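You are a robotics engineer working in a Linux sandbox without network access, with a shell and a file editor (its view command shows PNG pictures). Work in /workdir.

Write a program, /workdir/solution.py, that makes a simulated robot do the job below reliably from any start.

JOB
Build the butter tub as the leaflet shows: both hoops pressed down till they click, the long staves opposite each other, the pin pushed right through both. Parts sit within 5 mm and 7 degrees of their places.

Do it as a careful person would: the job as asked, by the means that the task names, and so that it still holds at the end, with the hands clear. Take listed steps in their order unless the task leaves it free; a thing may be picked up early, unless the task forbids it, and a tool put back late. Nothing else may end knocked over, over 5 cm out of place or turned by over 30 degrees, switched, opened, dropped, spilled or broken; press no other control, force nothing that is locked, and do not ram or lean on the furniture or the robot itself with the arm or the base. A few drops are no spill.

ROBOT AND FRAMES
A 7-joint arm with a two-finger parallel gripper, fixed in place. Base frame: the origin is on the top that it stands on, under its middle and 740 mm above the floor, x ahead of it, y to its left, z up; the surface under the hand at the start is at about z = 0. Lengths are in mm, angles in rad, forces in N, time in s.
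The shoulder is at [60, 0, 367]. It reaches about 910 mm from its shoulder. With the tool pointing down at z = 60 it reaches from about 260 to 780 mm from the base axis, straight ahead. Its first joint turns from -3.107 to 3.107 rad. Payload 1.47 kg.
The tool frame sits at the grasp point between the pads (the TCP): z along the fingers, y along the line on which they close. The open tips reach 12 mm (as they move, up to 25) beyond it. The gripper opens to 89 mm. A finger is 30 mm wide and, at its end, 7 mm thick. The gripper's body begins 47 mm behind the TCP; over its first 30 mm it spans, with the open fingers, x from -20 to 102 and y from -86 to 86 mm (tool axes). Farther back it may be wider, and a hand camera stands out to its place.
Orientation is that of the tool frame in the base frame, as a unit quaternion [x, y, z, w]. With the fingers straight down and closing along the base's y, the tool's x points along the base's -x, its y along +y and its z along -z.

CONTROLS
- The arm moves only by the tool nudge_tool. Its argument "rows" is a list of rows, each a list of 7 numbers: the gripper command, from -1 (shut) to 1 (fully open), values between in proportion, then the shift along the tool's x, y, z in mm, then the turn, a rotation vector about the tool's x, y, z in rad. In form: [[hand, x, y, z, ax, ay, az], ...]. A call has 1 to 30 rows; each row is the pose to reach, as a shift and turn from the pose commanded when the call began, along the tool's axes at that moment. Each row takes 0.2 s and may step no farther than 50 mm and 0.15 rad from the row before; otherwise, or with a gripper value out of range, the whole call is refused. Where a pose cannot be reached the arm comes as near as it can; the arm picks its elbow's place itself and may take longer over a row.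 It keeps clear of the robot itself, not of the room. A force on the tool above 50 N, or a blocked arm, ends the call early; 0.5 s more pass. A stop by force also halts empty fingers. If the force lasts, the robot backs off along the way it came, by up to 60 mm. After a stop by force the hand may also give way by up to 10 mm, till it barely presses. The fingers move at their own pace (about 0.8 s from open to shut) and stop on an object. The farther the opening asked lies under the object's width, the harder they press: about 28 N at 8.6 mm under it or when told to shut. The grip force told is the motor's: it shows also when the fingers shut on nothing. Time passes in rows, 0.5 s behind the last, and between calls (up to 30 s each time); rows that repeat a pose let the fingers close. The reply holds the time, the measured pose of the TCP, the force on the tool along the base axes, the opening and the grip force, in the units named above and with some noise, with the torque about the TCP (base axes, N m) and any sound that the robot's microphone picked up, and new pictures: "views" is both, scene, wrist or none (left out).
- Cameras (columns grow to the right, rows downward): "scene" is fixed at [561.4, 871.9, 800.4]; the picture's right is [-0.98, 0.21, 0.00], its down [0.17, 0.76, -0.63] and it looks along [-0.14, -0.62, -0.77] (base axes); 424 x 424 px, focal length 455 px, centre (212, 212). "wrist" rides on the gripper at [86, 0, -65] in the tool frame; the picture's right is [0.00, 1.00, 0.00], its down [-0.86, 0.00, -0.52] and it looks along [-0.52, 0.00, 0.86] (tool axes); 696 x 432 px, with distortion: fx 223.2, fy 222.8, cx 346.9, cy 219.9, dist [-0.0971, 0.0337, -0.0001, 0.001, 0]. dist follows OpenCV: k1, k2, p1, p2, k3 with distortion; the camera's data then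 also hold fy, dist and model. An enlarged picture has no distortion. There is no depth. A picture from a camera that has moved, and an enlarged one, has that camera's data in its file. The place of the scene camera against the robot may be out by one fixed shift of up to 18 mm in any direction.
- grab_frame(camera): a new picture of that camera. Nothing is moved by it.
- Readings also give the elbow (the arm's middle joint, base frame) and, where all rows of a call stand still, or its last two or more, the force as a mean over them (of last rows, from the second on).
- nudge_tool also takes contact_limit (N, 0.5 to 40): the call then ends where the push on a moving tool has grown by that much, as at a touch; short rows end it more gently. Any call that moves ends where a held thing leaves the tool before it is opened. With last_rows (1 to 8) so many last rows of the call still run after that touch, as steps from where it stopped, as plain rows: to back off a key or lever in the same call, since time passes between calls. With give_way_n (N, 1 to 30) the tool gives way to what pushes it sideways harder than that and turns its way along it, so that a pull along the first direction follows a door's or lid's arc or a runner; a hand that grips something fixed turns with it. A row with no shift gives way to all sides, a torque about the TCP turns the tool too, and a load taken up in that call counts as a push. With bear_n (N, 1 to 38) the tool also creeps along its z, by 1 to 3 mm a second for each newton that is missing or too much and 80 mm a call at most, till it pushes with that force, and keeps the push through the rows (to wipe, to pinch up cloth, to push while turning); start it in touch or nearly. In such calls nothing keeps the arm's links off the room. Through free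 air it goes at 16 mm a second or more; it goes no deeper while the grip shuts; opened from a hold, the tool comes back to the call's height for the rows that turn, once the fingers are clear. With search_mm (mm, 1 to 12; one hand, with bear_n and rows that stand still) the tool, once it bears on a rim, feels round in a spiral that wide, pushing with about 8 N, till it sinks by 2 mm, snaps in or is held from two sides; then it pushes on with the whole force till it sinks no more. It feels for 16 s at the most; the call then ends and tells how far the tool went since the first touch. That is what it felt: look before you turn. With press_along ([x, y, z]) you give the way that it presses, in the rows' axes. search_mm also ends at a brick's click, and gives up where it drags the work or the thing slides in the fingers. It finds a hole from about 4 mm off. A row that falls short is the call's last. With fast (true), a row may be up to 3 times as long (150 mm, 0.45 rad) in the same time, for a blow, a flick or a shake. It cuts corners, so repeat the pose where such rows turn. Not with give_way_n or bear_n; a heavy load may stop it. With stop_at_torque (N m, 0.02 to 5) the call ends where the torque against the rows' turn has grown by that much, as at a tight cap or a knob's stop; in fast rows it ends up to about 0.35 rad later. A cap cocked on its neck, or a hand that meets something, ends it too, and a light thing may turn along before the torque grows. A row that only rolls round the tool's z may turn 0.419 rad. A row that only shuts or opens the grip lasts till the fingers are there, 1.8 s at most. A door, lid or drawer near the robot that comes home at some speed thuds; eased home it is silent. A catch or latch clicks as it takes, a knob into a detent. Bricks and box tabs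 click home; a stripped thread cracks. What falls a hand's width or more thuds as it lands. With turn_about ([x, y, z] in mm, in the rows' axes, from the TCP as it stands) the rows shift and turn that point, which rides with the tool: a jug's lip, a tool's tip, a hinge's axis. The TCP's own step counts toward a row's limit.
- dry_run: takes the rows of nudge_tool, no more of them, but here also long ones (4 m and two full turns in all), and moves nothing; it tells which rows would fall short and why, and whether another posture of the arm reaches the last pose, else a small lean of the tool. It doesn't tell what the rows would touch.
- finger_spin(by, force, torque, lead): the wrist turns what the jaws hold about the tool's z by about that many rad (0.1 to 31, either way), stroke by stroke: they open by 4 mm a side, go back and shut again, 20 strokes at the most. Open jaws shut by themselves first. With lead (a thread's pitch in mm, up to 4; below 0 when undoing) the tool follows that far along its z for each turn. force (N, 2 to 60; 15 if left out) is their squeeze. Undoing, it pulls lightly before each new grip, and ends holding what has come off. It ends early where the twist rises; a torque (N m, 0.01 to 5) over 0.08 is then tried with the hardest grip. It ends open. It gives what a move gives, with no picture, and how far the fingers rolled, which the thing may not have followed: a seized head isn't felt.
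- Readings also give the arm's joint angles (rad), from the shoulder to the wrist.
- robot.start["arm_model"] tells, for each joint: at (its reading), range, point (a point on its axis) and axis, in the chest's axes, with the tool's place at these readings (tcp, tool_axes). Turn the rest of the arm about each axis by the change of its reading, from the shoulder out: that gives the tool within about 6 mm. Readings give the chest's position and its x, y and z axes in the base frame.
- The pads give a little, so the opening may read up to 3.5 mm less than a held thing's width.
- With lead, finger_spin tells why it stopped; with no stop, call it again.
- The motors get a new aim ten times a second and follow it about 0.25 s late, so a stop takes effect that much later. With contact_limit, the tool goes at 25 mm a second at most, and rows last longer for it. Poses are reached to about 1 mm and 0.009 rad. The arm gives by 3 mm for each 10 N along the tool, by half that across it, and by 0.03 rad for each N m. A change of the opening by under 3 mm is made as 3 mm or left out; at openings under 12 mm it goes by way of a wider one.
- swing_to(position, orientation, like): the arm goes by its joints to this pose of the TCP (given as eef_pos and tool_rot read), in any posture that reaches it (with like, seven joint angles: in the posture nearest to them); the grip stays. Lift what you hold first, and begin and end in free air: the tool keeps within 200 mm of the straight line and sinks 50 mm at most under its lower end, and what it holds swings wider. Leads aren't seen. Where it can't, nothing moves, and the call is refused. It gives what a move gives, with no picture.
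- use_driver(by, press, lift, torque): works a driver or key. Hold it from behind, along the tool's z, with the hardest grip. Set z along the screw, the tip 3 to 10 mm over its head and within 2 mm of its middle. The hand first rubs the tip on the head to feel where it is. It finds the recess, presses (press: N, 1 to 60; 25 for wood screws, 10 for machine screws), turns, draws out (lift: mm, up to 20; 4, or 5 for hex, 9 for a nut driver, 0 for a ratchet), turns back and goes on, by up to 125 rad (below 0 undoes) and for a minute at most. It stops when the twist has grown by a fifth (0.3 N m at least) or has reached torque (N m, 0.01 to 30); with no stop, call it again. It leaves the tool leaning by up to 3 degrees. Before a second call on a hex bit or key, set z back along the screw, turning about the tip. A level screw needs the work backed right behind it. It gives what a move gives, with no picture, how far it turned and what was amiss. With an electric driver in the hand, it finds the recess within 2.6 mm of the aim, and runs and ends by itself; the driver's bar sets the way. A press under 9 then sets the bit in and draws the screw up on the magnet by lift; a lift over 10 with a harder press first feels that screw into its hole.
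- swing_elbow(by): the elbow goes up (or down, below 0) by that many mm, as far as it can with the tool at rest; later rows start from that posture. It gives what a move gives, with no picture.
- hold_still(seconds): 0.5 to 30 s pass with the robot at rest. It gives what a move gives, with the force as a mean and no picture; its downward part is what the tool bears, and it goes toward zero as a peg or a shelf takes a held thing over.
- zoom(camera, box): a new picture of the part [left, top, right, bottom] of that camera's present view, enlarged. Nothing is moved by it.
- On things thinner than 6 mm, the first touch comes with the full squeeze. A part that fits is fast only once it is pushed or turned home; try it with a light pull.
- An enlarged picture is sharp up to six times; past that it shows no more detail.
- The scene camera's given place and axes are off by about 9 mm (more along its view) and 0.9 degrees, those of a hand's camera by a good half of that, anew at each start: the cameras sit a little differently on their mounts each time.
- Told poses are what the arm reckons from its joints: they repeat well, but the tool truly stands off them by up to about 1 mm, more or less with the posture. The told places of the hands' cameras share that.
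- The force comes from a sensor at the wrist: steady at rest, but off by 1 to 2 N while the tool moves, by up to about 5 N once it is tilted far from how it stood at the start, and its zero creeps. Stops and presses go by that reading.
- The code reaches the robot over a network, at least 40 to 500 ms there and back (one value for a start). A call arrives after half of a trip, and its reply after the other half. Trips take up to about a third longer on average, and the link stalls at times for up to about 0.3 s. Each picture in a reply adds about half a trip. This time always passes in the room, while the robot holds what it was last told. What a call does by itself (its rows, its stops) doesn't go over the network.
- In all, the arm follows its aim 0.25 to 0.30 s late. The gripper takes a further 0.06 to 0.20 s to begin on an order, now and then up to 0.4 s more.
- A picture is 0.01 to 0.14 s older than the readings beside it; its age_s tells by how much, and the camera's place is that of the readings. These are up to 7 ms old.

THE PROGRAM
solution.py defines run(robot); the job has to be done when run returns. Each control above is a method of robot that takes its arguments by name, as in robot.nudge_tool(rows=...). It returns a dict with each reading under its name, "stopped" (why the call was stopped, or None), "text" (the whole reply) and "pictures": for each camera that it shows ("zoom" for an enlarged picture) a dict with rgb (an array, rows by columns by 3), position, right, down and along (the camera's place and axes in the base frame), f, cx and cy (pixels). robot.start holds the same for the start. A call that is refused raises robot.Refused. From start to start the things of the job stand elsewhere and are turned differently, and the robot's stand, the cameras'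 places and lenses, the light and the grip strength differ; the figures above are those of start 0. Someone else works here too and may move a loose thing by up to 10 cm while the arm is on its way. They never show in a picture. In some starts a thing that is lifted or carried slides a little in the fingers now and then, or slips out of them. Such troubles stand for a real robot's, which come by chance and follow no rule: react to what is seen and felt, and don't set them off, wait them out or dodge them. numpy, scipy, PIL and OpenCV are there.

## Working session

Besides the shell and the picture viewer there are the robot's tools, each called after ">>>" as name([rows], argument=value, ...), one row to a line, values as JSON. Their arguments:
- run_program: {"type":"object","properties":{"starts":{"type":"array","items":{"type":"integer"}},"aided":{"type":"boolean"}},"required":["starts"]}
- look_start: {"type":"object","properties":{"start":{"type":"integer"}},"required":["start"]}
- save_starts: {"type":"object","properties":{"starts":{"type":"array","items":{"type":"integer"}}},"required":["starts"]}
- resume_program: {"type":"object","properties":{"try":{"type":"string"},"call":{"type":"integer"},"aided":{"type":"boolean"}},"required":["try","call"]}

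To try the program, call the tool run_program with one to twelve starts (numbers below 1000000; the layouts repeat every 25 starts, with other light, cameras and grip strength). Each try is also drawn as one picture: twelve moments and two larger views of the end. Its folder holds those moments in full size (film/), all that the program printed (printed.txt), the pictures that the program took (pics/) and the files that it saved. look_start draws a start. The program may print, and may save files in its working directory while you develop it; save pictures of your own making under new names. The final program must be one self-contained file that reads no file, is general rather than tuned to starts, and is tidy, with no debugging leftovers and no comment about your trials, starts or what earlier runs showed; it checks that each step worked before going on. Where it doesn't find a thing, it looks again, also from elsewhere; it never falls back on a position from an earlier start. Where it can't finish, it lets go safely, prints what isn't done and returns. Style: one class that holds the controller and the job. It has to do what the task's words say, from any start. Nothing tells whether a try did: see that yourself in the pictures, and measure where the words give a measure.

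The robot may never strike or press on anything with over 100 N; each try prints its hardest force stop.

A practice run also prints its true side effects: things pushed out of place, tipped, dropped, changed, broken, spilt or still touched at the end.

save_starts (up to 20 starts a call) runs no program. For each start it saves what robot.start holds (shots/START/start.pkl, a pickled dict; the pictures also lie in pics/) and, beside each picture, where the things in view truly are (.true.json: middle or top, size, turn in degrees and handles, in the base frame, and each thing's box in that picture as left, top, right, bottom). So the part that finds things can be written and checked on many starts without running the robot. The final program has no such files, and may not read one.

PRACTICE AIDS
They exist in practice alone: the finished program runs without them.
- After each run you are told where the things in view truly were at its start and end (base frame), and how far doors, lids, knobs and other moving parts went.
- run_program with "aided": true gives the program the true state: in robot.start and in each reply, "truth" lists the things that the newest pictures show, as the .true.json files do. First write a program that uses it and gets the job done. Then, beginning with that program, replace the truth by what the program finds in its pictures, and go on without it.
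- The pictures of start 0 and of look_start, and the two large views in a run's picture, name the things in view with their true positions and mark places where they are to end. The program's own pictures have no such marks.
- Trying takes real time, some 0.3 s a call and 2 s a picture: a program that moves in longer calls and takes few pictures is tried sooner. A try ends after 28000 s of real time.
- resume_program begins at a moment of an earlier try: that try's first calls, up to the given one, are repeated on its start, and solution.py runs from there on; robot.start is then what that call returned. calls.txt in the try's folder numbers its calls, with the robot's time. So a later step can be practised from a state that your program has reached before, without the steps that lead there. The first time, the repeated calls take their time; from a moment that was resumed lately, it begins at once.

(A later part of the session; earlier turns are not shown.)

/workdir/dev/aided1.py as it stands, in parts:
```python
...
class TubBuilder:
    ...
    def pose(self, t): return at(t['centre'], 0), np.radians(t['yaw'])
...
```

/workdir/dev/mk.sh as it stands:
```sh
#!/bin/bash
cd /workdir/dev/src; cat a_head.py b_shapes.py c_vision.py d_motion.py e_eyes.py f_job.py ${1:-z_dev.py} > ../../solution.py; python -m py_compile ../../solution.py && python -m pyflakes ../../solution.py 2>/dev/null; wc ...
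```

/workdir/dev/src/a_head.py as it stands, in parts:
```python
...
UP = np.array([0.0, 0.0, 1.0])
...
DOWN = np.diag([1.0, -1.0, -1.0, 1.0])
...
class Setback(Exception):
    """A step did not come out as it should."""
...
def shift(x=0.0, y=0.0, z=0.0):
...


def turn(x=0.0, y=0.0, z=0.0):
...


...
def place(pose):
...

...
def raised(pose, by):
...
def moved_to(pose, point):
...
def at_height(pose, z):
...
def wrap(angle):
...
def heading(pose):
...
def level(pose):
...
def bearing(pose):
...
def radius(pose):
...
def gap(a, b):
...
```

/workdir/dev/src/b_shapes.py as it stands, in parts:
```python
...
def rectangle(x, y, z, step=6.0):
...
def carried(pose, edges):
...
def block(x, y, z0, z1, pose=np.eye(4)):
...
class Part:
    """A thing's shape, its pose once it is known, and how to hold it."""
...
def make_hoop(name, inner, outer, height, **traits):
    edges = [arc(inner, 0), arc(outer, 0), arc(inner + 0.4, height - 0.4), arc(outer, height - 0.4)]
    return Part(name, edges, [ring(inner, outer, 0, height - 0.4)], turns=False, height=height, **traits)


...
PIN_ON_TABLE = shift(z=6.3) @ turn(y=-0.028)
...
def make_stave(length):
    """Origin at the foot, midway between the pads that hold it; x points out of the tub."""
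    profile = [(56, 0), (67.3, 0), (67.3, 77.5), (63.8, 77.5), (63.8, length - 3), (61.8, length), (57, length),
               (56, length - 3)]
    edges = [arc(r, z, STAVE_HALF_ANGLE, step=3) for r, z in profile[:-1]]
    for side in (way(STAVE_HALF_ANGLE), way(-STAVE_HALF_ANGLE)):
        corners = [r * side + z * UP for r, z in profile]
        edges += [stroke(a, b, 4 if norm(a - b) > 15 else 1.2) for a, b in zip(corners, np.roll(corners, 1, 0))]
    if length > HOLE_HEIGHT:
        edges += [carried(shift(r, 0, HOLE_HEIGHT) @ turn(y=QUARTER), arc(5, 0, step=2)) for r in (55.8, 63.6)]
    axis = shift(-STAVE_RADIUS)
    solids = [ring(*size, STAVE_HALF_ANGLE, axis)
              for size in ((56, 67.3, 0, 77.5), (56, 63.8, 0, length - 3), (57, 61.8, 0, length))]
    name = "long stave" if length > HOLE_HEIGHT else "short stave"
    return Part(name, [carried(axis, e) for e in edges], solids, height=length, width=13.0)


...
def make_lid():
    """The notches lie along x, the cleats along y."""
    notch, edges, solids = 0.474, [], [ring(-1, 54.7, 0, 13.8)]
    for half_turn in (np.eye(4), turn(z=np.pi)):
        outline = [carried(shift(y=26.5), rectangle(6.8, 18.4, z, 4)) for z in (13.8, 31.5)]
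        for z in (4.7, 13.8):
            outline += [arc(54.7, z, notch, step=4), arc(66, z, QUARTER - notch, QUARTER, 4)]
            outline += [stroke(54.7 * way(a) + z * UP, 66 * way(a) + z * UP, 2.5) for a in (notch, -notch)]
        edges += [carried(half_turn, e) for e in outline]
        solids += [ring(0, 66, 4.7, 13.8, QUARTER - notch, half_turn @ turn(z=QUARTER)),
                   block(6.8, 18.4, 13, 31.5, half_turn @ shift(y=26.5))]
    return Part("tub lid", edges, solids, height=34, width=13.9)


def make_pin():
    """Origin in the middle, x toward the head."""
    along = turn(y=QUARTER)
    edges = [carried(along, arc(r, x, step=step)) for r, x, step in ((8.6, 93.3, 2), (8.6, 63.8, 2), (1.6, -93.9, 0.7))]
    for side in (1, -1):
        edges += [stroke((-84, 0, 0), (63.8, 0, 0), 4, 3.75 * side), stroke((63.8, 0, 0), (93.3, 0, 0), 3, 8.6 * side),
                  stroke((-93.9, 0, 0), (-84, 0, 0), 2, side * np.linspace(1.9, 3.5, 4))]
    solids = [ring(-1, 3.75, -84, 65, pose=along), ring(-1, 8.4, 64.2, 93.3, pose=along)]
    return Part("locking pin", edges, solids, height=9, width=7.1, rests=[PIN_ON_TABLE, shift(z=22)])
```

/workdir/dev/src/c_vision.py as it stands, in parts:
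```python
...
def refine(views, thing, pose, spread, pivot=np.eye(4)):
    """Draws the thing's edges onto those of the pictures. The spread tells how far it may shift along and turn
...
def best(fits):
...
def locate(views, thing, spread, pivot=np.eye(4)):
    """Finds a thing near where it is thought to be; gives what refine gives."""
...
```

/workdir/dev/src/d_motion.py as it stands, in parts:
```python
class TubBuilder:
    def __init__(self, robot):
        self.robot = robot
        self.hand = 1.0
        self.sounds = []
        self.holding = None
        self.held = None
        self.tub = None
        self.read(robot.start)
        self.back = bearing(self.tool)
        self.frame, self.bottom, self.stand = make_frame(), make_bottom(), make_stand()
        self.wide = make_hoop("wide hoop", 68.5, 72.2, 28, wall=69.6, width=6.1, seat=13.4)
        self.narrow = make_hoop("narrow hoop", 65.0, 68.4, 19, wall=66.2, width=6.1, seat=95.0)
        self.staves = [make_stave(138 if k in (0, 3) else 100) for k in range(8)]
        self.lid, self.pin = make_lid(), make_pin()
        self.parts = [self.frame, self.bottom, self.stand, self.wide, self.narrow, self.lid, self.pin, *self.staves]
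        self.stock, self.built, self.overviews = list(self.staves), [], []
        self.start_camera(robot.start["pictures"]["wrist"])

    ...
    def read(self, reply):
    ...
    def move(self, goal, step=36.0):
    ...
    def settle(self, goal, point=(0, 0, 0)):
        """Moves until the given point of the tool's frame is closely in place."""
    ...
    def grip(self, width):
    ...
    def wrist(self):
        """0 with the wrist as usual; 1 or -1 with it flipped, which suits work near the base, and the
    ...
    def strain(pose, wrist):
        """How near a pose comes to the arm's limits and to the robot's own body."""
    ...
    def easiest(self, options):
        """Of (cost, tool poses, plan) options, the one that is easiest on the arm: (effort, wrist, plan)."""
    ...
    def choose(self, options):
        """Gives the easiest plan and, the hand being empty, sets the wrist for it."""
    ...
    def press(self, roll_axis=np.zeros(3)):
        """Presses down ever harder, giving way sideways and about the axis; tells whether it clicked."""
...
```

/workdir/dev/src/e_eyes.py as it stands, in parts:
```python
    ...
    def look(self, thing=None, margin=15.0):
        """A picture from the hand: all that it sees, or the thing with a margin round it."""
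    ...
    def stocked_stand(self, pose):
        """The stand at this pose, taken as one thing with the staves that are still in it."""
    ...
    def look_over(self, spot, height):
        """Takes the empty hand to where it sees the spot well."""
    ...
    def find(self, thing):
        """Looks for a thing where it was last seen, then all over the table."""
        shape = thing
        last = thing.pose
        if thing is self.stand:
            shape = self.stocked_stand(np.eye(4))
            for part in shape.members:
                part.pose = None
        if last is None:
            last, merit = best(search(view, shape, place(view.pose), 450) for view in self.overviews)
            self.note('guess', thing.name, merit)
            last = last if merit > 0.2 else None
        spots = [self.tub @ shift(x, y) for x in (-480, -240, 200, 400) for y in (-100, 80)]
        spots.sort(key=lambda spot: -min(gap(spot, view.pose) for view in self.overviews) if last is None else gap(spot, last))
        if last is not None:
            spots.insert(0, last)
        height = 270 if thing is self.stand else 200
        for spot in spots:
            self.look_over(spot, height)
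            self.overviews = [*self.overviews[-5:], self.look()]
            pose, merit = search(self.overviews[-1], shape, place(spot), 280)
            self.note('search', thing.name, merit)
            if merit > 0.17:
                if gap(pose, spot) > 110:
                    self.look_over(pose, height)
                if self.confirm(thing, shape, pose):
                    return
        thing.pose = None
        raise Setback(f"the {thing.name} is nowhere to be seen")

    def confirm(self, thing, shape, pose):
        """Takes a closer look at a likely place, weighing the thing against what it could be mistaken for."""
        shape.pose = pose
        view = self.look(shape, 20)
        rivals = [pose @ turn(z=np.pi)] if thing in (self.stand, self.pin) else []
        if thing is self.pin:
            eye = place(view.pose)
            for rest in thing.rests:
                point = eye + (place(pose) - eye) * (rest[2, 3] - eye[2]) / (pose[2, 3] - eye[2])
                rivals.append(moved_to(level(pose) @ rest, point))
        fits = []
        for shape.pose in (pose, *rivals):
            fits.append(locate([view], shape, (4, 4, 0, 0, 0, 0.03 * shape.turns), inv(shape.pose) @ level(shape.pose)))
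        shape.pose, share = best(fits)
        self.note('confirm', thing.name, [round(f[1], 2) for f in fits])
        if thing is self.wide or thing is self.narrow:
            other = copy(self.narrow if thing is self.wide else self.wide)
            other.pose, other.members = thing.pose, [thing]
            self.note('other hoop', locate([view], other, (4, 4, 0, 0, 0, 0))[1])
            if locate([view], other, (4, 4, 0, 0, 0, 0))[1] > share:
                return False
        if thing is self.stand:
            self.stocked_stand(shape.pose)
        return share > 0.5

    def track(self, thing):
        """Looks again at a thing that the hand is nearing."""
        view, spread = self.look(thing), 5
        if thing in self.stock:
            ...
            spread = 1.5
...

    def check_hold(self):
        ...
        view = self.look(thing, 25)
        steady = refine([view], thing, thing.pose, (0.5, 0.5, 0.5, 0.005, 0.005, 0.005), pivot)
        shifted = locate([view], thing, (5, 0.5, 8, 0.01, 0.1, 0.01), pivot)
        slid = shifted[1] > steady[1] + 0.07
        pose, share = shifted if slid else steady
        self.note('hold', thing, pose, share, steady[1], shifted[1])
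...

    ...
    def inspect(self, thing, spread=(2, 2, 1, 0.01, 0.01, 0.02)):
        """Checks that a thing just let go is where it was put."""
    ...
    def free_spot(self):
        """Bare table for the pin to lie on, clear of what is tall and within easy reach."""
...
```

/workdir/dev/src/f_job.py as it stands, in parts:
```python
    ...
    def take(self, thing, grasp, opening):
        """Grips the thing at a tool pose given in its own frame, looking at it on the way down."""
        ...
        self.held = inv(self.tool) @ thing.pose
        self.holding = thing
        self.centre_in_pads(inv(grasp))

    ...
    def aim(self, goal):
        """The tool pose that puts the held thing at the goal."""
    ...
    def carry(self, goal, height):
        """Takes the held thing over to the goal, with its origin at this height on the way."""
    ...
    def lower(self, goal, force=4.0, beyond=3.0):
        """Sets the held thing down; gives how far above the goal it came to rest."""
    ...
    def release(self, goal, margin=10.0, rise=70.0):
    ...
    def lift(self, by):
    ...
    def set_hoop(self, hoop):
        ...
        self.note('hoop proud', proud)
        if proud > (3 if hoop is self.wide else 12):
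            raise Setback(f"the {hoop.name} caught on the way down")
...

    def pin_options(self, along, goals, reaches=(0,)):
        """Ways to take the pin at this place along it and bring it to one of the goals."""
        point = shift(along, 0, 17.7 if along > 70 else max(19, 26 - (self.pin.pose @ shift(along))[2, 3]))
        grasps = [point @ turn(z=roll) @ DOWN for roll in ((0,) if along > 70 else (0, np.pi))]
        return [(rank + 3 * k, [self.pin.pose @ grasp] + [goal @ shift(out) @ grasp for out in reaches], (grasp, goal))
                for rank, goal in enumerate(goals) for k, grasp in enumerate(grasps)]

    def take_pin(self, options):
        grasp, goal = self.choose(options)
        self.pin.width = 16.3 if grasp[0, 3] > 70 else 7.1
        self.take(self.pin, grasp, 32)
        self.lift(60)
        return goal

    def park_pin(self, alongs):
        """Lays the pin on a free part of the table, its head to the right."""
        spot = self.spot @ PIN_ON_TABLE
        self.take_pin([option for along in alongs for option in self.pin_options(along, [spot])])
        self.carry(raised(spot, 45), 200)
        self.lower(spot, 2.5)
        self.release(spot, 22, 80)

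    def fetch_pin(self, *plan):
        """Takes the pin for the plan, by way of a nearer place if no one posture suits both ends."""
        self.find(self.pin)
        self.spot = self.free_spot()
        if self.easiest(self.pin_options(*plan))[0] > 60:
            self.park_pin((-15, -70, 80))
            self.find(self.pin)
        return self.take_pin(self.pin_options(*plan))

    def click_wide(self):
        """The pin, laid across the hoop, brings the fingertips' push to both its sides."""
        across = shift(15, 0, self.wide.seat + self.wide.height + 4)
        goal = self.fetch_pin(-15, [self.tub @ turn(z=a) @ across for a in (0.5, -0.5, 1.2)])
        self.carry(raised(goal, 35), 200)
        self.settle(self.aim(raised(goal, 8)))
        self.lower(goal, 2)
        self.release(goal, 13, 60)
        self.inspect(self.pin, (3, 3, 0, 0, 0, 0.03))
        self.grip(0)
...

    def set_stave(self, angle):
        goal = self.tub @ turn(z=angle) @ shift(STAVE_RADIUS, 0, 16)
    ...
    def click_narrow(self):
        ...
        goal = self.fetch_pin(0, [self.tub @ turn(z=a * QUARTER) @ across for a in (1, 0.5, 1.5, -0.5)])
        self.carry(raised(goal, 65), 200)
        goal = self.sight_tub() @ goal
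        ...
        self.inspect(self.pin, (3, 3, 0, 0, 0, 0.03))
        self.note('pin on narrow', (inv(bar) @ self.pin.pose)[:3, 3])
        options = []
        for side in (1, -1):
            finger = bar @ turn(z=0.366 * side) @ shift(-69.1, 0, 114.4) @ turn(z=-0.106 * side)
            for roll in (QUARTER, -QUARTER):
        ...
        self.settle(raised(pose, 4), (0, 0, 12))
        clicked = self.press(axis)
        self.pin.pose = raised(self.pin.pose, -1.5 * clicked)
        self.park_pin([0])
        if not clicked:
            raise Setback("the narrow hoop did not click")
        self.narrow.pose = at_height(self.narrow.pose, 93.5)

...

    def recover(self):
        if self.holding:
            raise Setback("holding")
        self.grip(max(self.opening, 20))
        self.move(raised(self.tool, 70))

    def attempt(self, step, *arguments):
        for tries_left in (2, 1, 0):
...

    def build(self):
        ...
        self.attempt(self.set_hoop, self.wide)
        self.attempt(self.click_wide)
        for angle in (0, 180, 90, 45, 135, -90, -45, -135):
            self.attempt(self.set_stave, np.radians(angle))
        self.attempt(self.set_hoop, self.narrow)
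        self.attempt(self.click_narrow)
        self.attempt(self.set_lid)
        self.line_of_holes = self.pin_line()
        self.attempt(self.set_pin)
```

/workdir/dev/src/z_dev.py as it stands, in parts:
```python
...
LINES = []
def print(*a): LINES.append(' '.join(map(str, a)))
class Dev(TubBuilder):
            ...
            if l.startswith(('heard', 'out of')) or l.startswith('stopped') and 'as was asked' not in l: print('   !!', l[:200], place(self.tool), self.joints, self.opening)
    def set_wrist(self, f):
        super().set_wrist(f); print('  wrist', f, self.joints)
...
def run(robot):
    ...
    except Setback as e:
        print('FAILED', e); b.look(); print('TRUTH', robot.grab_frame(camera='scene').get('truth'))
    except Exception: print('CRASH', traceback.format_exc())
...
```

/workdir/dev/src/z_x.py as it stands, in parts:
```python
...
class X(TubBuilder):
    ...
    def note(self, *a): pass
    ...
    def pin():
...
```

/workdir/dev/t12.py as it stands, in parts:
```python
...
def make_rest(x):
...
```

View /workdir/dev/a.png

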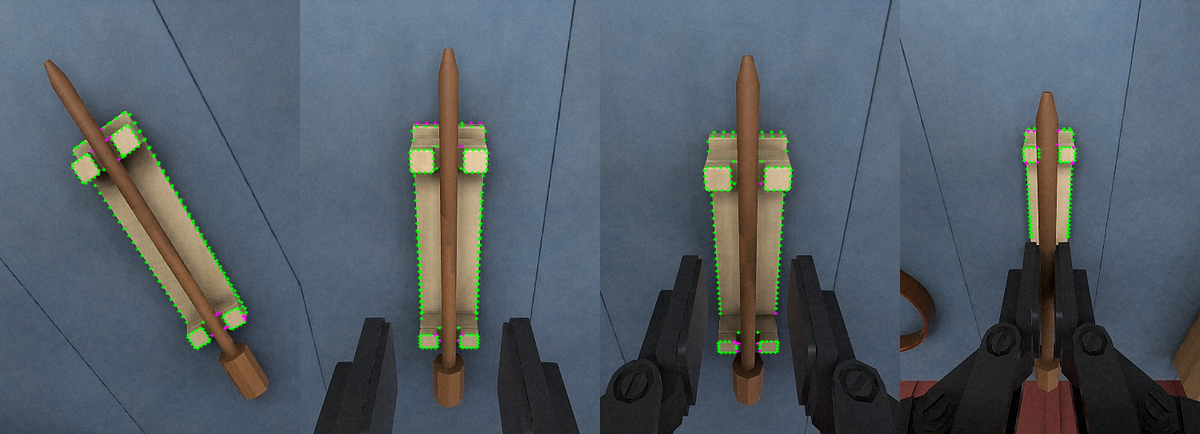

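```bash
cd /workdir/dev/src; python - <<'E'
import re
def sub(f,a,b,n=1):
    s=open(f).read(); assert s.count(a)>=1,(f,a); open(f,'w').write(s.replace(a,b) if n==0 else s.replace(a,b,n))
sub('b_shapes.py','''def make_pin():''','''def make_rest():
    edges, solids = [rectangle(59.7, 16, z, 4) for z in (0, 6)], [block(60, 16, 0, 6)]
    for x in (50, -50):
        pegs = [shift(x, y) for y in (11, -11)]
        edges += [carried(peg, rectangle(4.8, 4.8, 24, 2)) for peg in pegs]
        solids += [block(5, 16, 0, 18.5, shift(x)), *(block(5, 5, 0, 24, peg) for peg in pegs)]
    return Part("pin rest", edges, solids)


def make_pin():''')
sub('b_shapes.py','height=9, width=7.1, rests=[PIN_ON_TABLE, shift(z=22)])','height=9, width=7.1, play=1, rests=[PIN_ON_TABLE, PIN_ON_REST])')
sub('b_shapes.py','SLOTS =','PIN_ON_REST = shift(3, 0, 22.2)\nSLOTS =')
sub('b_shapes.py','height=length, width=13.0)','height=length, width=13.0, play=5)')
sub('b_shapes.py','height=34, width=13.9)','height=34, width=13.9, play=3)')
sub('b_shapes.py','turns=False, height=height, **traits)','turns=False, height=height, width=6.1, play=3, **traits)')
sub('d_motion.py',', width=6.1, seat',', seat',0)
sub('d_motion.py','''self.lid, self.pin = make_lid(), make_pin()''','''self.lid, self.pin, self.rest = make_lid(), make_pin(), make_rest()''')
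sub('d_motion.py','self.lid, self.pin, *self.staves]','self.lid, self.pin, *self.staves, self.rest]')

s=open('e_eyes.py').read()
a=s.index('    def confirm('); b=s.index('    def track(')
s=s[:a]+'''    def look_twice(self, thing, margin):
        """Two pictures of the thing, with a roll of the hand between them that takes the camera sideways."""
        views = [self.look(thing, margin)]
        rolled = [self.tool @ turn(z=roll) for roll in (1.0, -1.0)]
        self.move(min(rolled, key=lambda pose: self.strain(pose, self.wrist()) + abs(wrap(heading(pose) - bearing(pose)))))
        return views + [self.look(thing, margin)]

    def confirm(self, thing, shape, pose):
        """Takes a closer look at a likely place, weighing the thing against what it could be mistaken for."""
        shape.pose = pose
        views = self.look_twice(shape, 25)
        eye, rivals = place(views[0].pose), [pose @ turn(z=np.pi)] * (thing is self.stand)
        for rest in thing.rests:
            point = eye + (place(pose) - eye) * (rest[2, 3] - eye[2]) / (pose[2, 3] - eye[2])
            rivals.append(moved_to(level(pose) @ rest, point))
        fits = []
        for shape.pose in rivals:
            fits.append(locate(views, shape, (4, 4, 0, 0, 0, 0.03 * shape.turns), inv(shape.pose) @ level(shape.pose)))
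        shape.pose, share = best(fits)
        self.note('confirm', thing.name, [round(float(f[1]), 2) for f in fits])
        if thing is self.wide or thing is self.narrow:
            other = copy(self.narrow if thing is self.wide else self.wide)
            other.pose, other.members = thing.pose, [thing]
            if locate(views, other, (4, 4, 0, 0, 0, 0))[1] > share:
                return False
        if thing is self.stand:
            self.stocked_stand(shape.pose)
        return share > 0.5

'''+s[b:]
s=s.replace('''        steady = refine([view], thing, thing.pose, (0.5, 0.5, 0.5, 0.005, 0.005, 0.005), pivot)
        shifted = locate([view], thing, (5, 0.5, 8, 0.01, 0.1, 0.01), pivot)
        slid = shifted[1] > steady[1] + 0.07
''','''        steady = refine([view], thing, thing.pose, (0.5, 0.5, 0.5, 0.005, 0.008, 0.005), pivot)
        shifted = locate([view], thing, (thing.play, 0.5, 8, 0.01, 0.1, 0.01), pivot)
        slid = shifted[1] > steady[1] + 0.1
''')
open('e_eyes.py','w').write(s)
E
grep -n "" f_job.py | sed -n 1,12p
```

```text
1:    # ------------------------------------------------------------ handling
2:
3:    @staticmethod
4:    def within_reach(pose):
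5:        """The tool pose, leant outward as far as a distant place asks."""
6:        for lean in np.arange(0, 0.6, 0.02):
7:            out = radius(pose) - 76 * np.cos(lean) - 247 * np.sin(lean)
8:            up = pose[2, 3] + 247 * np.cos(lean) - 76 * np.sin(lean) - SHOULDER[2]
9:            if np.hypot(out, up) < 638:
10:                break
11:        return moved_to(turn(*np.cross(way(bearing(pose)), UP) * lean) @ pose, place(pose))
12:
```

```bash
cd /workdir/dev/src; python - <<'E'
s=open('f_job.py').read()
def sub(a,b):
    global s
    assert s.count(a)==1,(s.count(a),a); s=s.replace(a,b)
def between(a,b,new):
    global s
    i=s.index(a); j=s.index(b,i); s=s[:i]+new+s[j:]
sub('''        self.holding = thing
''','''        self.holding, self.origin = thing, thing.pose
''')
sub("if proud > (3 if hoop is self.wide else 12):","if proud > (3 if hoop is self.wide else 15):")
between('    def pin_options(','    def set_stave(','''    def pin_options(self, along, goals, reaches=(0,)):
        """Ways to take the pin at this place along it, as deep as there is room, and bring it to one of the goals."""
        lowest = min((pose @ shift(along))[2, 3] for pose in (self.pin.pose, *goals))
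        point = shift(along, 0, max(8 if along > 70 else 12, 26 - lowest))
        grasps = [point @ turn(z=roll) @ DOWN for roll in ((0,) if along > 70 else (0, np.pi))]
        return [(8 * rank + 3 * k, [self.pin.pose @ grasp] + [goal @ shift(out) @ grasp for out in reaches], (grasp, goal))
                for rank, goal in enumerate(goals) for k, grasp in enumerate(grasps)]

    def take_pin(self, options):
        grasp, goal = self.choose(options)
        self.pin.width = 16.3 if grasp[0, 3] > 70 else 7.1
        self.take(self.pin, grasp, 32)
        self.lift(50)
        return goal

    def park_pin(self):
        """Lays the pin on its rest or, if no one posture of the arm suits both that and the tub, on the table."""
        self.find(self.pin)
        height = max(125, self.pin.pose[2, 3] + 65)
        if self.rest_is_handy():
            ends = sorted((self.rest.pose @ turn(z=a) for a in (0, np.pi)), key=lambda end: -end[:3, 0] @ self.tub[:3, 0])
            goal = self.take_pin(self.pin_options(0, [end @ PIN_ON_REST for end in ends]))
            on_rest = inv(self.rest.pose) @ goal
            self.carry(raised(goal, 50), height)
            self.track(self.rest)
            goal = self.rest.pose @ on_rest
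        else:
            goal = self.free_spot() @ PIN_ON_TABLE
            self.take_pin([option for along in (0, 80) for option in self.pin_options(along, [goal])])
            self.carry(raised(goal, 45), height)
        self.settle(self.aim(raised(goal, 14)))
        if self.lower(goal, 2.5) > 3:
            raise Setback("the pin caught on the way down")
        self.release(goal, 16, 70)

    def rest_is_handy(self):
        if self.rest.pose is None:
            self.find(self.rest)
        return max(min(radius(self.tub), radius(self.rest.pose)) - 290, 525 - radius(self.rest.pose)) > 0

    def fetch_pin(self, *plan):
        """Takes the pin for the plan, by way of a better place if no one posture suits both ends."""
        self.find(self.pin)
        if self.easiest(self.pin_options(*plan))[0] > 70:
            self.park_pin()
            self.find(self.pin)
        return self.take_pin(self.pin_options(*plan))

    def click_wide(self):
        """The pin, laid across the hoop, brings the fingertips' push to both its sides."""
        across = shift(15, 0, self.wide.seat + self.wide.height + 4)
        goal = self.fetch_pin(-15, [self.tub @ turn(z=a) @ across for a in (0.5, -0.5, 1.2)])
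        self.carry(raised(goal, 35), 125)
        self.settle(self.aim(raised(goal, 8)))
        self.lower(goal, 2)
        self.release(goal, 13, 60)
        self.inspect(self.pin, (3, 3, 0, 0, 0, 0.03))
        self.grip(0)
        middle = self.pin.pose @ shift((inv(self.pin.pose) @ self.tub)[0, 3])
        self.settle(moved_to(level(self.tool) @ DOWN, place(middle) + 31.5 * UP))
        if not self.press():
            raise Setback("the wide hoop did not click")
        self.pin.pose, self.wide.pose = raised(self.pin.pose, -1.4), at_height(self.wide.pose, 12)

''')
sub("self.carry(raised(goal, 65), 200)","self.carry(raised(goal, 65), 186)")
sub('''        self.note('pin on narrow', (inv(bar) @ self.pin.pose)[:3, 3])
''','''        self.note('pin on narrow', (inv(bar) @ self.pin.pose)[:3, 3])
        if not -1.7 < (inv(bar) @ self.pin.pose)[0, 3] < 3.5:
            raise Setback("the pin does not lie well across the hoop")
''')
sub('''        clicked = self.press(axis)
        self.pin.pose = raised(self.pin.pose, -1.5 * clicked)
        self.park_pin([0])
        if not clicked:
''','''        if not self.press(axis):
''')
between('    def recover(','    def attempt(','''    def put_back(self):
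        """Returns the held thing to where it was taken from."""
        thing = self.holding
        self.move(raised(self.tool, 12), step=6)
        self.carry(raised(self.origin, 60), 190)
        self.settle(self.aim(raised(self.origin, 25)))
        self.lower(self.origin)
        self.release(self.origin, 12, thing.height + 40)
        if thing in self.staves:
            self.stock.append(thing)

    def recover(self):
        if self.holding:
            self.put_back()
        else:
            self.grip(max(self.opening, 20))
            self.move(raised(self.tool, 70))

''')
sub('''        self.attempt(self.click_wide)
''','''        self.attempt(self.click_wide)
        self.attempt(self.park_pin)
''')
sub('''        self.attempt(self.click_narrow)
''','''        self.attempt(self.click_narrow)
        self.attempt(self.park_pin)
''')
open('f_job.py','w').write(s)

s=open('e_eyes.py').read()
sub('''        shape = thing
        last = thing.pose
''','''        shape = thing
        last = thing.pose
        if last is not None and thing is not self.stand and self.still_there(thing):
            return
''')
sub('''    def look_twice(''','''    def still_there(self, thing):
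        if gap(self.tool, thing.pose) > 90:
            self.look_over(thing.pose, 200 + thing.pose[2, 3] / 2)
        pose, share = locate([self.look(thing)], thing, (3, 3, 0, 0, 0, 0.03 * thing.turns), inv(thing.pose) @ level(thing.pose))
        self.note('still', thing, pose, share)
        if share > 0.55:
            thing.pose = pose
        return share > 0.55

    def look_twice(''')
open('e_eyes.py','w').write(s)

s=open('z_dev.py').read()
sub('''    def set_wrist(self, f):''','''    def recover(self):
        if 'slipped' in LINES[-1]:
            print('SLIP', self.tool[:3, 3], 'in tub', (inv(self.tub) @ self.tool)[:3, 3]); self.read(self.robot.hold_still(seconds=2.0))
            raise Setback('slip')
        super().recover()
    def set_wrist(self, f):''')
sub("print('TRUTH', robot.grab_frame(camera='scene').get('truth'))","print('TRUTH', [(t['name'], (inv(b.tub) @ shift(*t['centre']))[:3, 3].round().tolist(), t['tilt']) for t in robot.grab_frame(camera='scene').get('truth', []) + b.truth] if b.tub is not None else '')")
open('z_dev.py','w').write(s)
E
cd /workdir; dev/mk.sh; cat > dev/sum.sh <<'E'
#!/bin/bash
for d in /workdir/runs/$1_start*; do echo "== $(basename $d)"; grep -E 'EVENT|hoop proud|lid proud|Refused|first|pin short |drag|^the|FAIL|DONE|CRASH|SLIP|out of|thud|left the|BAD' $d/log.txt | cut -c1-${2:-130} | sed 's/  */ /g' | tr '\n' '|'; echo; done
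E
```

```text
1261 ../../solution.py
```

>>> run_program(starts=[53,51,54,59], aided=true)

```text
start 53: the program ran to its end; ended at 201 s after 151 calls; force stops 0; side effects: bt pin is still touched; picture: runs/050_start53/film.png
truly, at the start (base frame, mm): long stave middle [559.0, 129.0, 77.0], turned -138.0 degrees; short stave middle [499.0, 195.0, 58.0], turned -138.0 degrees; short stave middle [447.0, 149.0, 58.0], turned -138.0 degrees; short stave middle [395.0, 102.0, 58.0], turned -138.0 degrees; long stave middle [403.0, -12.0, 77.0], turned -138.0 degrees; short stave middle [342.0, 55.0, 58.0], turned -138.0 degrees; short stave middle [507.0, 82.0, 58.0], turned -138.0 degrees; short stave middle [455.0, 35.0, 58.0], turned -138.0 degrees; tub lid middle [740.0, 252.0, 17.0], turned -28.0 degrees; locking pin middle [166.0, -378.0, 22.0], turned -135.0 degrees; wide hoop middle [135.0, -228.0, 14.0], turned -148.0 degrees; narrow hoop middle [-54.0, -325.0, 10.0], turned -125.0 degrees; pin rest middle [168.0, -376.0, 12.0], turned -135.0 degrees; tub leaflet middle [553.0, -191.0, 133.0], turned -144.0 degrees; juniper billet middle [241.0, -594.0, 28.0], turned -137.0 degrees; tub bottom middle [283.0, -99.0, 15.0], turned -135.0 degrees
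truly, at the end (base frame, mm): long stave middle [559.0, 129.0, 77.0], turned -138.0 degrees; short stave middle [499.0, 195.0, 58.0], turned -138.0 degrees; short stave middle [447.0, 149.0, 58.0], turned -138.0 degrees; short stave middle [395.0, 102.0, 58.0], turned -138.0 degrees; long stave middle [403.0, -12.0, 77.0], turned -138.0 degrees; short stave middle [342.0, 55.0, 58.0], turned -138.0 degrees; short stave middle [507.0, 82.0, 58.0], turned -138.0 degrees; short stave middle [455.0, 35.0, 58.0], turned -138.0 degrees; tub lid middle [740.0, 252.0, 17.0], turned -28.0 degrees; locking pin middle [167.0, -378.0, 73.0], turned -135.0 degrees; wide hoop middle [283.0, -99.0, 26.0], turned -118.0 degrees; narrow hoop middle [-54.0, -325.0, 10.0], turned -125.0 degrees; pin rest middle [168.0, -376.0, 12.0], turned -135.0 degrees; juniper billet middle [241.0, -594.0, 28.0], turned -137.0 degrees; tub bottom middle [283.0, -99.0, 15.0], turned -135.0 degrees; tub leaflet middle [553.0, -191.0, 133.0], turned -144.0 degrees
['CRASH Traceback (most recent call last):\n  File "solution.py']

start 51: the program ran to its end; ended at 243 s after 142 calls; force stops 0; side effects: bt pin is still touched; picture: runs/050_start51/film.png
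truly, at the start (base frame, mm): long stave middle [397.0, 580.0, 77.0], turned -86.0 degrees; short stave middle [308.0, 573.0, 58.0], turned -86.0 degrees; short stave middle [312.0, 504.0, 58.0], turned -86.0 degrees; short stave middle [317.0, 434.0, 58.0], turned -86.0 degrees; long stave middle [411.0, 370.0, 77.0], turned -86.0 degrees; short stave middle [322.0, 364.0, 58.0], turned -86.0 degrees; short stave middle [402.0, 510.0, 58.0], turned -86.0 degrees; short stave middle [407.0, 440.0, 58.0], turned -86.0 degrees; tub lid middle [168.0, 701.0, 17.0], turned -1.0 degrees; locking pin middle [405.0, -37.0, 22.0], turned -77.0 degrees; wide hoop middle [272.0, 54.0, 14.0], turned -85.0 degrees; narrow hoop middle [205.0, -139.0, 10.0], turned -61.0 degrees; tub bottom middle [270.0, 230.0, 15.0], turned -90.0 degrees; stave stand middle [359.0, 472.0, 11.0], turned -86.0 degrees; tub leaflet middle [565.0, 291.0, 133.0], turned -92.0 degrees
truly, at the end (base frame, mm): long stave middle [397.0, 580.0, 77.0], turned -86.0 degrees; short stave middle [308.0, 573.0, 58.0], turned -86.0 degrees; short stave middle [312.0, 504.0, 58.0], turned -86.0 degrees; short stave middle [317.0, 434.0, 58.0], turned -86.0 degrees; long stave middle [411.0, 370.0, 77.0], turned -86.0 degrees; short stave middle [322.0, 364.0, 58.0], turned -86.0 degrees; short stave middle [402.0, 510.0, 58.0], turned -86.0 degrees; short stave middle [407.0, 440.0, 58.0], turned -86.0 degrees; tub lid middle [168.0, 701.0, 17.0], turned -1.0 degrees; locking pin middle [406.0, -36.0, 72.0], turned -77.0 degrees; wide hoop middle [270.0, 230.0, 26.0], turned -86.0 degrees; narrow hoop middle [205.0, -139.0, 10.0], turned -61.0 degrees; pin rest middle [404.0, -33.0, 12.0], turned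 -77.0 degrees; juniper billet middle [590.0, -150.0, 28.0], turned -92.0 degrees; tub bottom middle [270.0, 230.0, 15.0], turned -90.0 degrees; tub leaflet middle [565.0, 291.0, 133.0], turned -92.0 degrees
['CRASH Traceback (most recent call last):\n  File "solution.py']

start 54: the program ran to its end; ended at 252 s after 149 calls; force stops 0; side effects: bt pin is still touched; picture: runs/050_start54/film.png
truly, at the start (base frame, mm): long stave middle [560.0, 216.0, 77.0], turned -120.0 degrees; short stave middle [482.0, 261.0, 58.0], turned -120.0 degrees; short stave middle [447.0, 200.0, 58.0], turned -120.0 degrees; short stave middle [412.0, 139.0, 58.0], turned -120.0 degrees; long stave middle [455.0, 34.0, 77.0], turned -120.0 degrees; short stave middle [377.0, 79.0, 58.0], turned -120.0 degrees; short stave middle [525.0, 155.0, 58.0], turned -120.0 degrees; short stave middle [490.0, 94.0, 58.0], turned -120.0 degrees; tub lid middle [641.0, 364.0, 17.0], turned 6.0 degrees; locking pin middle [190.0, -381.0, 7.0], turned 49.0 degrees; wide hoop middle [147.0, -153.0, 14.0], turned -149.0 degrees; tub leaflet middle [533.0, -115.0, 133.0], turned -130.0 degrees; stave stand middle [468.0, 147.0, 11.0], turned -120.0 degrees; tub bottom middle [283.0, -28.0, 15.0], turned -135.0 degrees; juniper billet middle [877.0, 113.0, 20.0], turned -132.0 degrees
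truly, at the end (base frame, mm): long stave middle [560.0, 216.0, 77.0], turned -120.0 degrees; short stave middle [482.0, 261.0, 58.0], turned -120.0 degrees; short stave middle [447.0, 200.0, 58.0], turned -120.0 degrees; short stave middle [412.0, 139.0, 58.0], turned -120.0 degrees; long stave middle [455.0, 34.0, 77.0], turned -120.0 degrees; short stave middle [377.0, 79.0, 58.0], turned -120.0 degrees; short stave middle [525.0, 155.0, 58.0], turned -120.0 degrees; short stave middle [490.0, 94.0, 58.0], turned -120.0 degrees; tub lid middle [641.0, 364.0, 17.0], turned 6.0 degrees; locking pin middle [211.0, -270.0, 72.0], turned -135.0 degrees; wide hoop middle [283.0, -29.0, 26.0], turned -119.0 degrees; narrow hoop middle [-43.0, -240.0, 10.0], turned -156.0 degrees; pin rest middle [212.0, -269.0, 12.0], turned -135.0 degrees; tub bottom middle [283.0, -29.0, 15.0], turned -135.0 degrees; juniper billet middle [240.0, -523.0, 28.0], turned -137.0 degrees; tub leaflet middle [533.0, -115.0, 133.0], turned -130.0 degrees
['CRASH Traceback (most recent call last):\n  File "solution.py']

start 59: the program ran to its end; ended at 222 s after 140 calls; force stops 0; side effects: bt pin is still touched; picture: runs/050_start59/film.png
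truly, at the start (base frame, mm): long stave middle [436.0, 203.0, 77.0], turned -105.0 degrees; short stave middle [349.0, 226.0, 58.0], turned -105.0 degrees; short stave middle [331.0, 158.0, 58.0], turned -105.0 degrees; short stave middle [313.0, 91.0, 58.0], turned -105.0 degrees; long stave middle [381.0, 0.0, 77.0], turned -105.0 degrees; short stave middle [294.0, 23.0, 58.0], turned -105.0 degrees; short stave middle [418.0, 135.0, 58.0], turned -105.0 degrees; short stave middle [400.0, 67.0, 58.0], turned -105.0 degrees; tub lid middle [142.0, 386.0, 17.0], turned -10.0 degrees; locking pin middle [485.0, -459.0, 7.0], turned 112.0 degrees; wide hoop middle [200.0, -365.0, 14.0], turned -102.0 degrees; narrow hoop middle [217.0, -562.0, 10.0], turned -87.0 degrees; tub leaflet middle [579.0, -100.0, 133.0], turned -90.0 degrees; pin rest middle [390.0, -390.0, 12.0], turned -90.0 degrees; tub bottom middle [270.0, -170.0, 15.0], turned -90.0 degrees; juniper billet middle [590.0, -550.0, 28.0], turned -92.0 degrees
truly, at the end (base frame, mm): long stave middle [436.0, 203.0, 77.0], turned -105.0 degrees; short stave middle [349.0, 226.0, 58.0], turned -105.0 degrees; short stave middle [331.0, 158.0, 58.0], turned -105.0 degrees; short stave middle [313.0, 91.0, 58.0], turned -105.0 degrees; long stave middle [381.0, 0.0, 77.0], turned -105.0 degrees; short stave middle [294.0, 23.0, 58.0], turned -105.0 degrees; short stave middle [418.0, 135.0, 58.0], turned -105.0 degrees; short stave middle [400.0, 67.0, 58.0], turned -105.0 degrees; tub lid middle [142.0, 386.0, 17.0], turned -10.0 degrees; locking pin middle [390.0, -392.0, 72.0], turned -90.0 degrees; wide hoop middle [270.0, -170.0, 26.0], turned -73.0 degrees; narrow hoop middle [217.0, -562.0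, 10.0], turned -87.0 degrees; pin rest middle [390.0, -390.0, 12.0], turned -90.0 degrees; juniper billet middle [590.0, -550.0, 28.0], turned -92.0 degrees; tub bottom middle [270.0, -170.0, 15.0], turned -90.0 degrees; tub leaflet middle [579.0, -100.0, 133.0], turned -90.0 degrees
['CRASH Traceback (most recent call last):\n  File "solution.py']
```

```bash
cd /workdir; tail -12 runs/050_start53/log.txt | cut -c1-200; grep -E 'confirm|search|guess|still' runs/050_start5[49]/log.txt | cut -d: -f2 | cut -c1-130
```

```text
    ~~~~~~~~~~^^^^^^^^^^^
  File "solution.py", line 822, in track
    self.note('track', thing, pose, share)
    ~~~~~~~~~^^^^^^^^^^^^^^^^^^^^^^^^^^^^^
  File "solution.py", line 1237, in note
    a = (a[0], thing.name, 'd', place(d), np.degrees(rotation_vector(d)), *[round(float(x), 2) for x in a[3:]], self.true_of(thing, pose))
                                                                                                                ~~~~~~~~~~~~^^^^^^^^^^^^^
  File "solution.py", line 1225, in true_of
    t = ts[0]; mid = np.array([-1.0, 0, thing.height / 2]) if thing.name.endswith('stave') else np.array([0, 0, 0 if thing is self.pin else thing.height / 2])
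                                                                                                                                            ^^^^^^^^^^^^
AttributeError: 'Part' object has no attribute 'height'. Did you mean: 'high'?

  [8 t45] guess stave stand 0.33
  [9 t53] search stave stand 0.3
  [11 t58] confirm stave stand [0.27, 0.62]
  [11 t58] guess wide hoop 0.62
  [12 t66] search wide hoop 0.68
  [14 t71] confirm wide hoop [0.77]
  [20 t120] guess locking pin 0.6
  [21 t136] search locking pin 0.66
  [23 t141] confirm locking pin [0.77, 0.37]
  [29 t207] still locking pin d [ 1.2 -1.7  0. ] [0. 0. 0.] 0.78 err [ 1.3 -0.5 -0. ] tilt 0/22
  [29 t207] guess pin rest 0.74
  [30 t223] search pin rest 0.72
  [32 t227] confirm pin rest [0.88]
  [8 t39] guess stave stand 0.36
  [9 t46] search stave stand 0.49
  [11 t51] confirm stave stand [0.22, 0.66]
  [11 t51] guess wide hoop 0.68
  [12 t59] search wide hoop 0.68
  [14 t63] confirm wide hoop [0.77]
  [20 t95] guess locking pin 0.61
  [21 t106] search locking pin 0.56
  [23 t111] confirm locking pin [0.72, 0.3]
  [29 t170] still locking pin d [ 0.2 -0.1  0. ] [ 0.  0. -0.] 0.72 err [-0.8  0.1 -0. ] tilt 0/0
  [29 t170] guess pin rest 0.7
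  [30 t178] search pin rest 0.72
  [32 t182] confirm pin rest [0.87]
```

```bash
cd /workdir; sed -i "s/else thing.height \/ 2\])/else getattr(thing, 'height', 24) \/ 2])/" dev/src/z_dev.py; dev/mk.sh
```

```text
1261 ../../solution.py
```

>>> run_program(starts=[53,51,54,59], aided=true)

```text
start 53: the program ran to its end; ended at 839 s after 634 calls; force stops 0; side effects: none; picture: runs/051_start53/film.png
truly, at the start (base frame, mm): long stave middle [559.0, 129.0, 77.0], turned -138.0 degrees; short stave middle [499.0, 195.0, 58.0], turned -138.0 degrees; short stave middle [447.0, 149.0, 58.0], turned -138.0 degrees; short stave middle [395.0, 102.0, 58.0], turned -138.0 degrees; long stave middle [403.0, -12.0, 77.0], turned -138.0 degrees; short stave middle [342.0, 55.0, 58.0], turned -138.0 degrees; short stave middle [507.0, 82.0, 58.0], turned -138.0 degrees; short stave middle [455.0, 35.0, 58.0], turned -138.0 degrees; tub lid middle [740.0, 252.0, 17.0], turned -28.0 degrees; locking pin middle [166.0, -378.0, 22.0], turned -135.0 degrees; wide hoop middle [135.0, -228.0, 14.0], turned -148.0 degrees; narrow hoop middle [-54.0, -325.0, 10.0], turned -125.0 degrees; pin rest middle [168.0, -376.0, 12.0], turned -135.0 degrees; tub leaflet middle [553.0, -191.0, 133.0], turned -144.0 degrees; juniper billet middle [241.0, -594.0, 28.0], turned -137.0 degrees; tub bottom middle [283.0, -99.0, 15.0], turned -135.0 degrees
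truly, at the end (base frame, mm): long stave middle [326.0, -57.0, 85.0], turned 135.0 degrees; short stave middle [325.0, -141.0, 66.0], turned 45.0 degrees; short stave middle [342.0, -99.0, 66.0], turned 90.0 degrees; short stave middle [225.0, -99.0, 66.0], turned -91.0 degrees; long stave middle [241.0, -141.0, 85.0], turned -45.0 degrees; short stave middle [284.0, -40.0, 66.0], turned -180.0 degrees; short stave middle [284.0, -157.0, 66.0], turned 0.0 degrees; short stave middle [242.0, -57.0, 66.0], turned -135.0 degrees; tub lid middle [284.0, -99.0, 127.0], turned -135.0 degrees; locking pin middle [283.0, -98.0, 131.0], turned -135.0 degrees; wide hoop middle [284.0, -99.0, 26.0], turned -118.0 degrees; narrow hoop middle [284.0, -99.0, 104.0], turned -94.0 degrees; tub bottom middle [284.0, -99.0, 15.0], turned -135.0 degrees; pin rest middle [168.0, -376.0, 12.0], turned -135.0 degrees; tub leaflet middle [553.0, -191.0, 133.0], turned -144.0 degrees; stave stand middle [450.0, 92.0, 11.0], turned -138.0 degrees
['DONE 838.8']

start 51: the program ran to its end; ended at 1109 s after 668 calls; force stops 0; side effects: bt pin is still touched; picture: runs/051_start51/film.png
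truly, at the start (base frame, mm): long stave middle [397.0, 580.0, 77.0], turned -86.0 degrees; short stave middle [308.0, 573.0, 58.0], turned -86.0 degrees; short stave middle [312.0, 504.0, 58.0], turned -86.0 degrees; short stave middle [317.0, 434.0, 58.0], turned -86.0 degrees; long stave middle [411.0, 370.0, 77.0], turned -86.0 degrees; short stave middle [322.0, 364.0, 58.0], turned -86.0 degrees; short stave middle [402.0, 510.0, 58.0], turned -86.0 degrees; short stave middle [407.0, 440.0, 58.0], turned -86.0 degrees; tub lid middle [168.0, 701.0, 17.0], turned -1.0 degrees; locking pin middle [405.0, -37.0, 22.0], turned -77.0 degrees; wide hoop middle [272.0, 54.0, 14.0], turned -85.0 degrees; narrow hoop middle [205.0, -139.0, 10.0], turned -61.0 degrees; tub bottom middle [270.0, 230.0, 15.0], turned -90.0 degrees; stave stand middle [359.0, 472.0, 11.0], turned -86.0 degrees; tub leaflet middle [565.0, 291.0, 133.0], turned -92.0 degrees
truly, at the end (base frame, mm): long stave middle [271.0, 291.0, 85.0], turned 180.0 degrees; short stave middle [312.0, 273.0, 66.0], turned 135.0 degrees; short stave middle [229.0, 190.0, 66.0], turned -45.0 degrees; long stave middle [272.0, 173.0, 85.0], turned 1.0 degrees; short stave middle [229.0, 273.0, 66.0], turned -134.0 degrees; short stave middle [314.0, 189.0, 66.0], turned 46.0 degrees; short stave middle [212.0, 231.0, 66.0], turned -90.0 degrees; tub lid middle [271.0, 233.0, 127.0], turned -89.0 degrees; locking pin middle [270.0, 77.0, 135.0], turned -90.0 degrees; wide hoop middle [271.0, 231.0, 26.0], turned -84.0 degrees; narrow hoop middle [271.0, 231.0, 104.0], turned 1.0 degrees; pin rest middle [405.0, -33.0, 12.0], turned -77.0 degrees; tub bottom middle [271.0, 231.0, 15.0], turned -90.0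 degrees; juniper billet middle [590.0, -150.0, 28.0], turned -92.0 degrees; tub leaflet middle [565.0, 291.0, 133.0], turned -92.0 degrees
['FAILED the pin caught on the way in']

start 54: the program ran to its end; ended at 1024 s after 623 calls; force stops 0; side effects: bt pin is still touched; picture: runs/051_start54/film.png
truly, at the start (base frame, mm): long stave middle [560.0, 216.0, 77.0], turned -120.0 degrees; short stave middle [482.0, 261.0, 58.0], turned -120.0 degrees; short stave middle [447.0, 200.0, 58.0], turned -120.0 degrees; short stave middle [412.0, 139.0, 58.0], turned -120.0 degrees; long stave middle [455.0, 34.0, 77.0], turned -120.0 degrees; short stave middle [377.0, 79.0, 58.0], turned -120.0 degrees; short stave middle [525.0, 155.0, 58.0], turned -120.0 degrees; short stave middle [490.0, 94.0, 58.0], turned -120.0 degrees; tub lid middle [641.0, 364.0, 17.0], turned 6.0 degrees; locking pin middle [190.0, -381.0, 7.0], turned 49.0 degrees; wide hoop middle [147.0, -153.0, 14.0], turned -149.0 degrees; tub leaflet middle [533.0, -115.0, 133.0], turned -130.0 degrees; stave stand middle [468.0, 147.0, 11.0], turned -120.0 degrees; tub bottom middle [283.0, -28.0, 15.0], turned -135.0 degrees; juniper billet middle [877.0, 113.0, 20.0], turned -132.0 degrees
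truly, at the end (base frame, mm): long stave middle [326.0, 14.0, 85.0], turned 135.0 degrees; short stave middle [241.0, 13.0, 66.0], turned -134.0 degrees; long stave middle [241.0, -71.0, 85.0], turned -45.0 degrees; short stave middle [283.0, 31.0, 66.0], turned -180.0 degrees; short stave middle [343.0, -28.0, 66.0], turned 91.0 degrees; tub lid middle [284.0, -29.0, 127.0], turned -135.0 degrees; locking pin middle [211.0, -271.0, 81.0], turned -135.0 degrees; wide hoop middle [283.0, -29.0, 26.0], turned -119.0 degrees; narrow hoop middle [283.0, -29.0, 104.0], turned -79.0 degrees; pin rest middle [212.0, -269.0, 12.0], turned -135.0 degrees; juniper billet middle [240.0, -523.0, 28.0], turned -137.0 degrees; tub bottom middle [283.0, -29.0, 15.0], turned -135.0 degrees; tub leaflet middle [533.0, -115.0, 133.0], turned -130.0 degrees
['FAILED the locking pin does not lie in the hand as it should']

start 59: the program ran to its end; ended at 1000 s after 641 calls; force stops 0; side effects: none; picture: runs/051_start59/film.png
truly, at the start (base frame, mm): long stave middle [436.0, 203.0, 77.0], turned -105.0 degrees; short stave middle [349.0, 226.0, 58.0], turned -105.0 degrees; short stave middle [331.0, 158.0, 58.0], turned -105.0 degrees; short stave middle [313.0, 91.0, 58.0], turned -105.0 degrees; long stave middle [381.0, 0.0, 77.0], turned -105.0 degrees; short stave middle [294.0, 23.0, 58.0], turned -105.0 degrees; short stave middle [418.0, 135.0, 58.0], turned -105.0 degrees; short stave middle [400.0, 67.0, 58.0], turned -105.0 degrees; tub lid middle [142.0, 386.0, 17.0], turned -10.0 degrees; locking pin middle [485.0, -459.0, 7.0], turned 112.0 degrees; wide hoop middle [200.0, -365.0, 14.0], turned -102.0 degrees; narrow hoop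 middle [217.0, -562.0, 10.0], turned -87.0 degrees; tub leaflet middle [579.0, -100.0, 133.0], turned -90.0 degrees; pin rest middle [390.0, -390.0, 12.0], turned -90.0 degrees; tub bottom middle [270.0, -170.0, 15.0], turned -90.0 degrees; juniper billet middle [590.0, -550.0, 28.0], turned -92.0 degrees
truly, at the end (base frame, mm): long stave middle [271.0, -227.0, 85.0], turned 1.0 degrees; short stave middle [313.0, -210.0, 66.0], turned 45.0 degrees; short stave middle [211.0, -169.0, 66.0], turned -90.0 degrees; short stave middle [229.0, -211.0, 66.0], turned -44.0 degrees; long stave middle [270.0, -109.0, 85.0], turned -180.0 degrees; short stave middle [229.0, -127.0, 66.0], turned -135.0 degrees; tub lid middle [271.0, -167.0, 127.0], turned -89.0 degrees; locking pin middle [271.0, -173.0, 131.0], turned -91.0 degrees; wide hoop middle [270.0, -169.0, 26.0], turned -73.0 degrees; narrow hoop middle [270.0, -169.0, 104.0], turned -55.0 degrees; tub bottom middle [270.0, -169.0, 15.0], turned -90.0 degrees; pin rest middle [390.0, -391.0, 12.0], turned -90.0 degrees; tub leaflet middle [579.0, -100.0, 133.0], turned -90.0 degrees; stave stand middle [365.0, 113.0, 11.0], turned -105.0 degrees
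['DONE 999.9']
```

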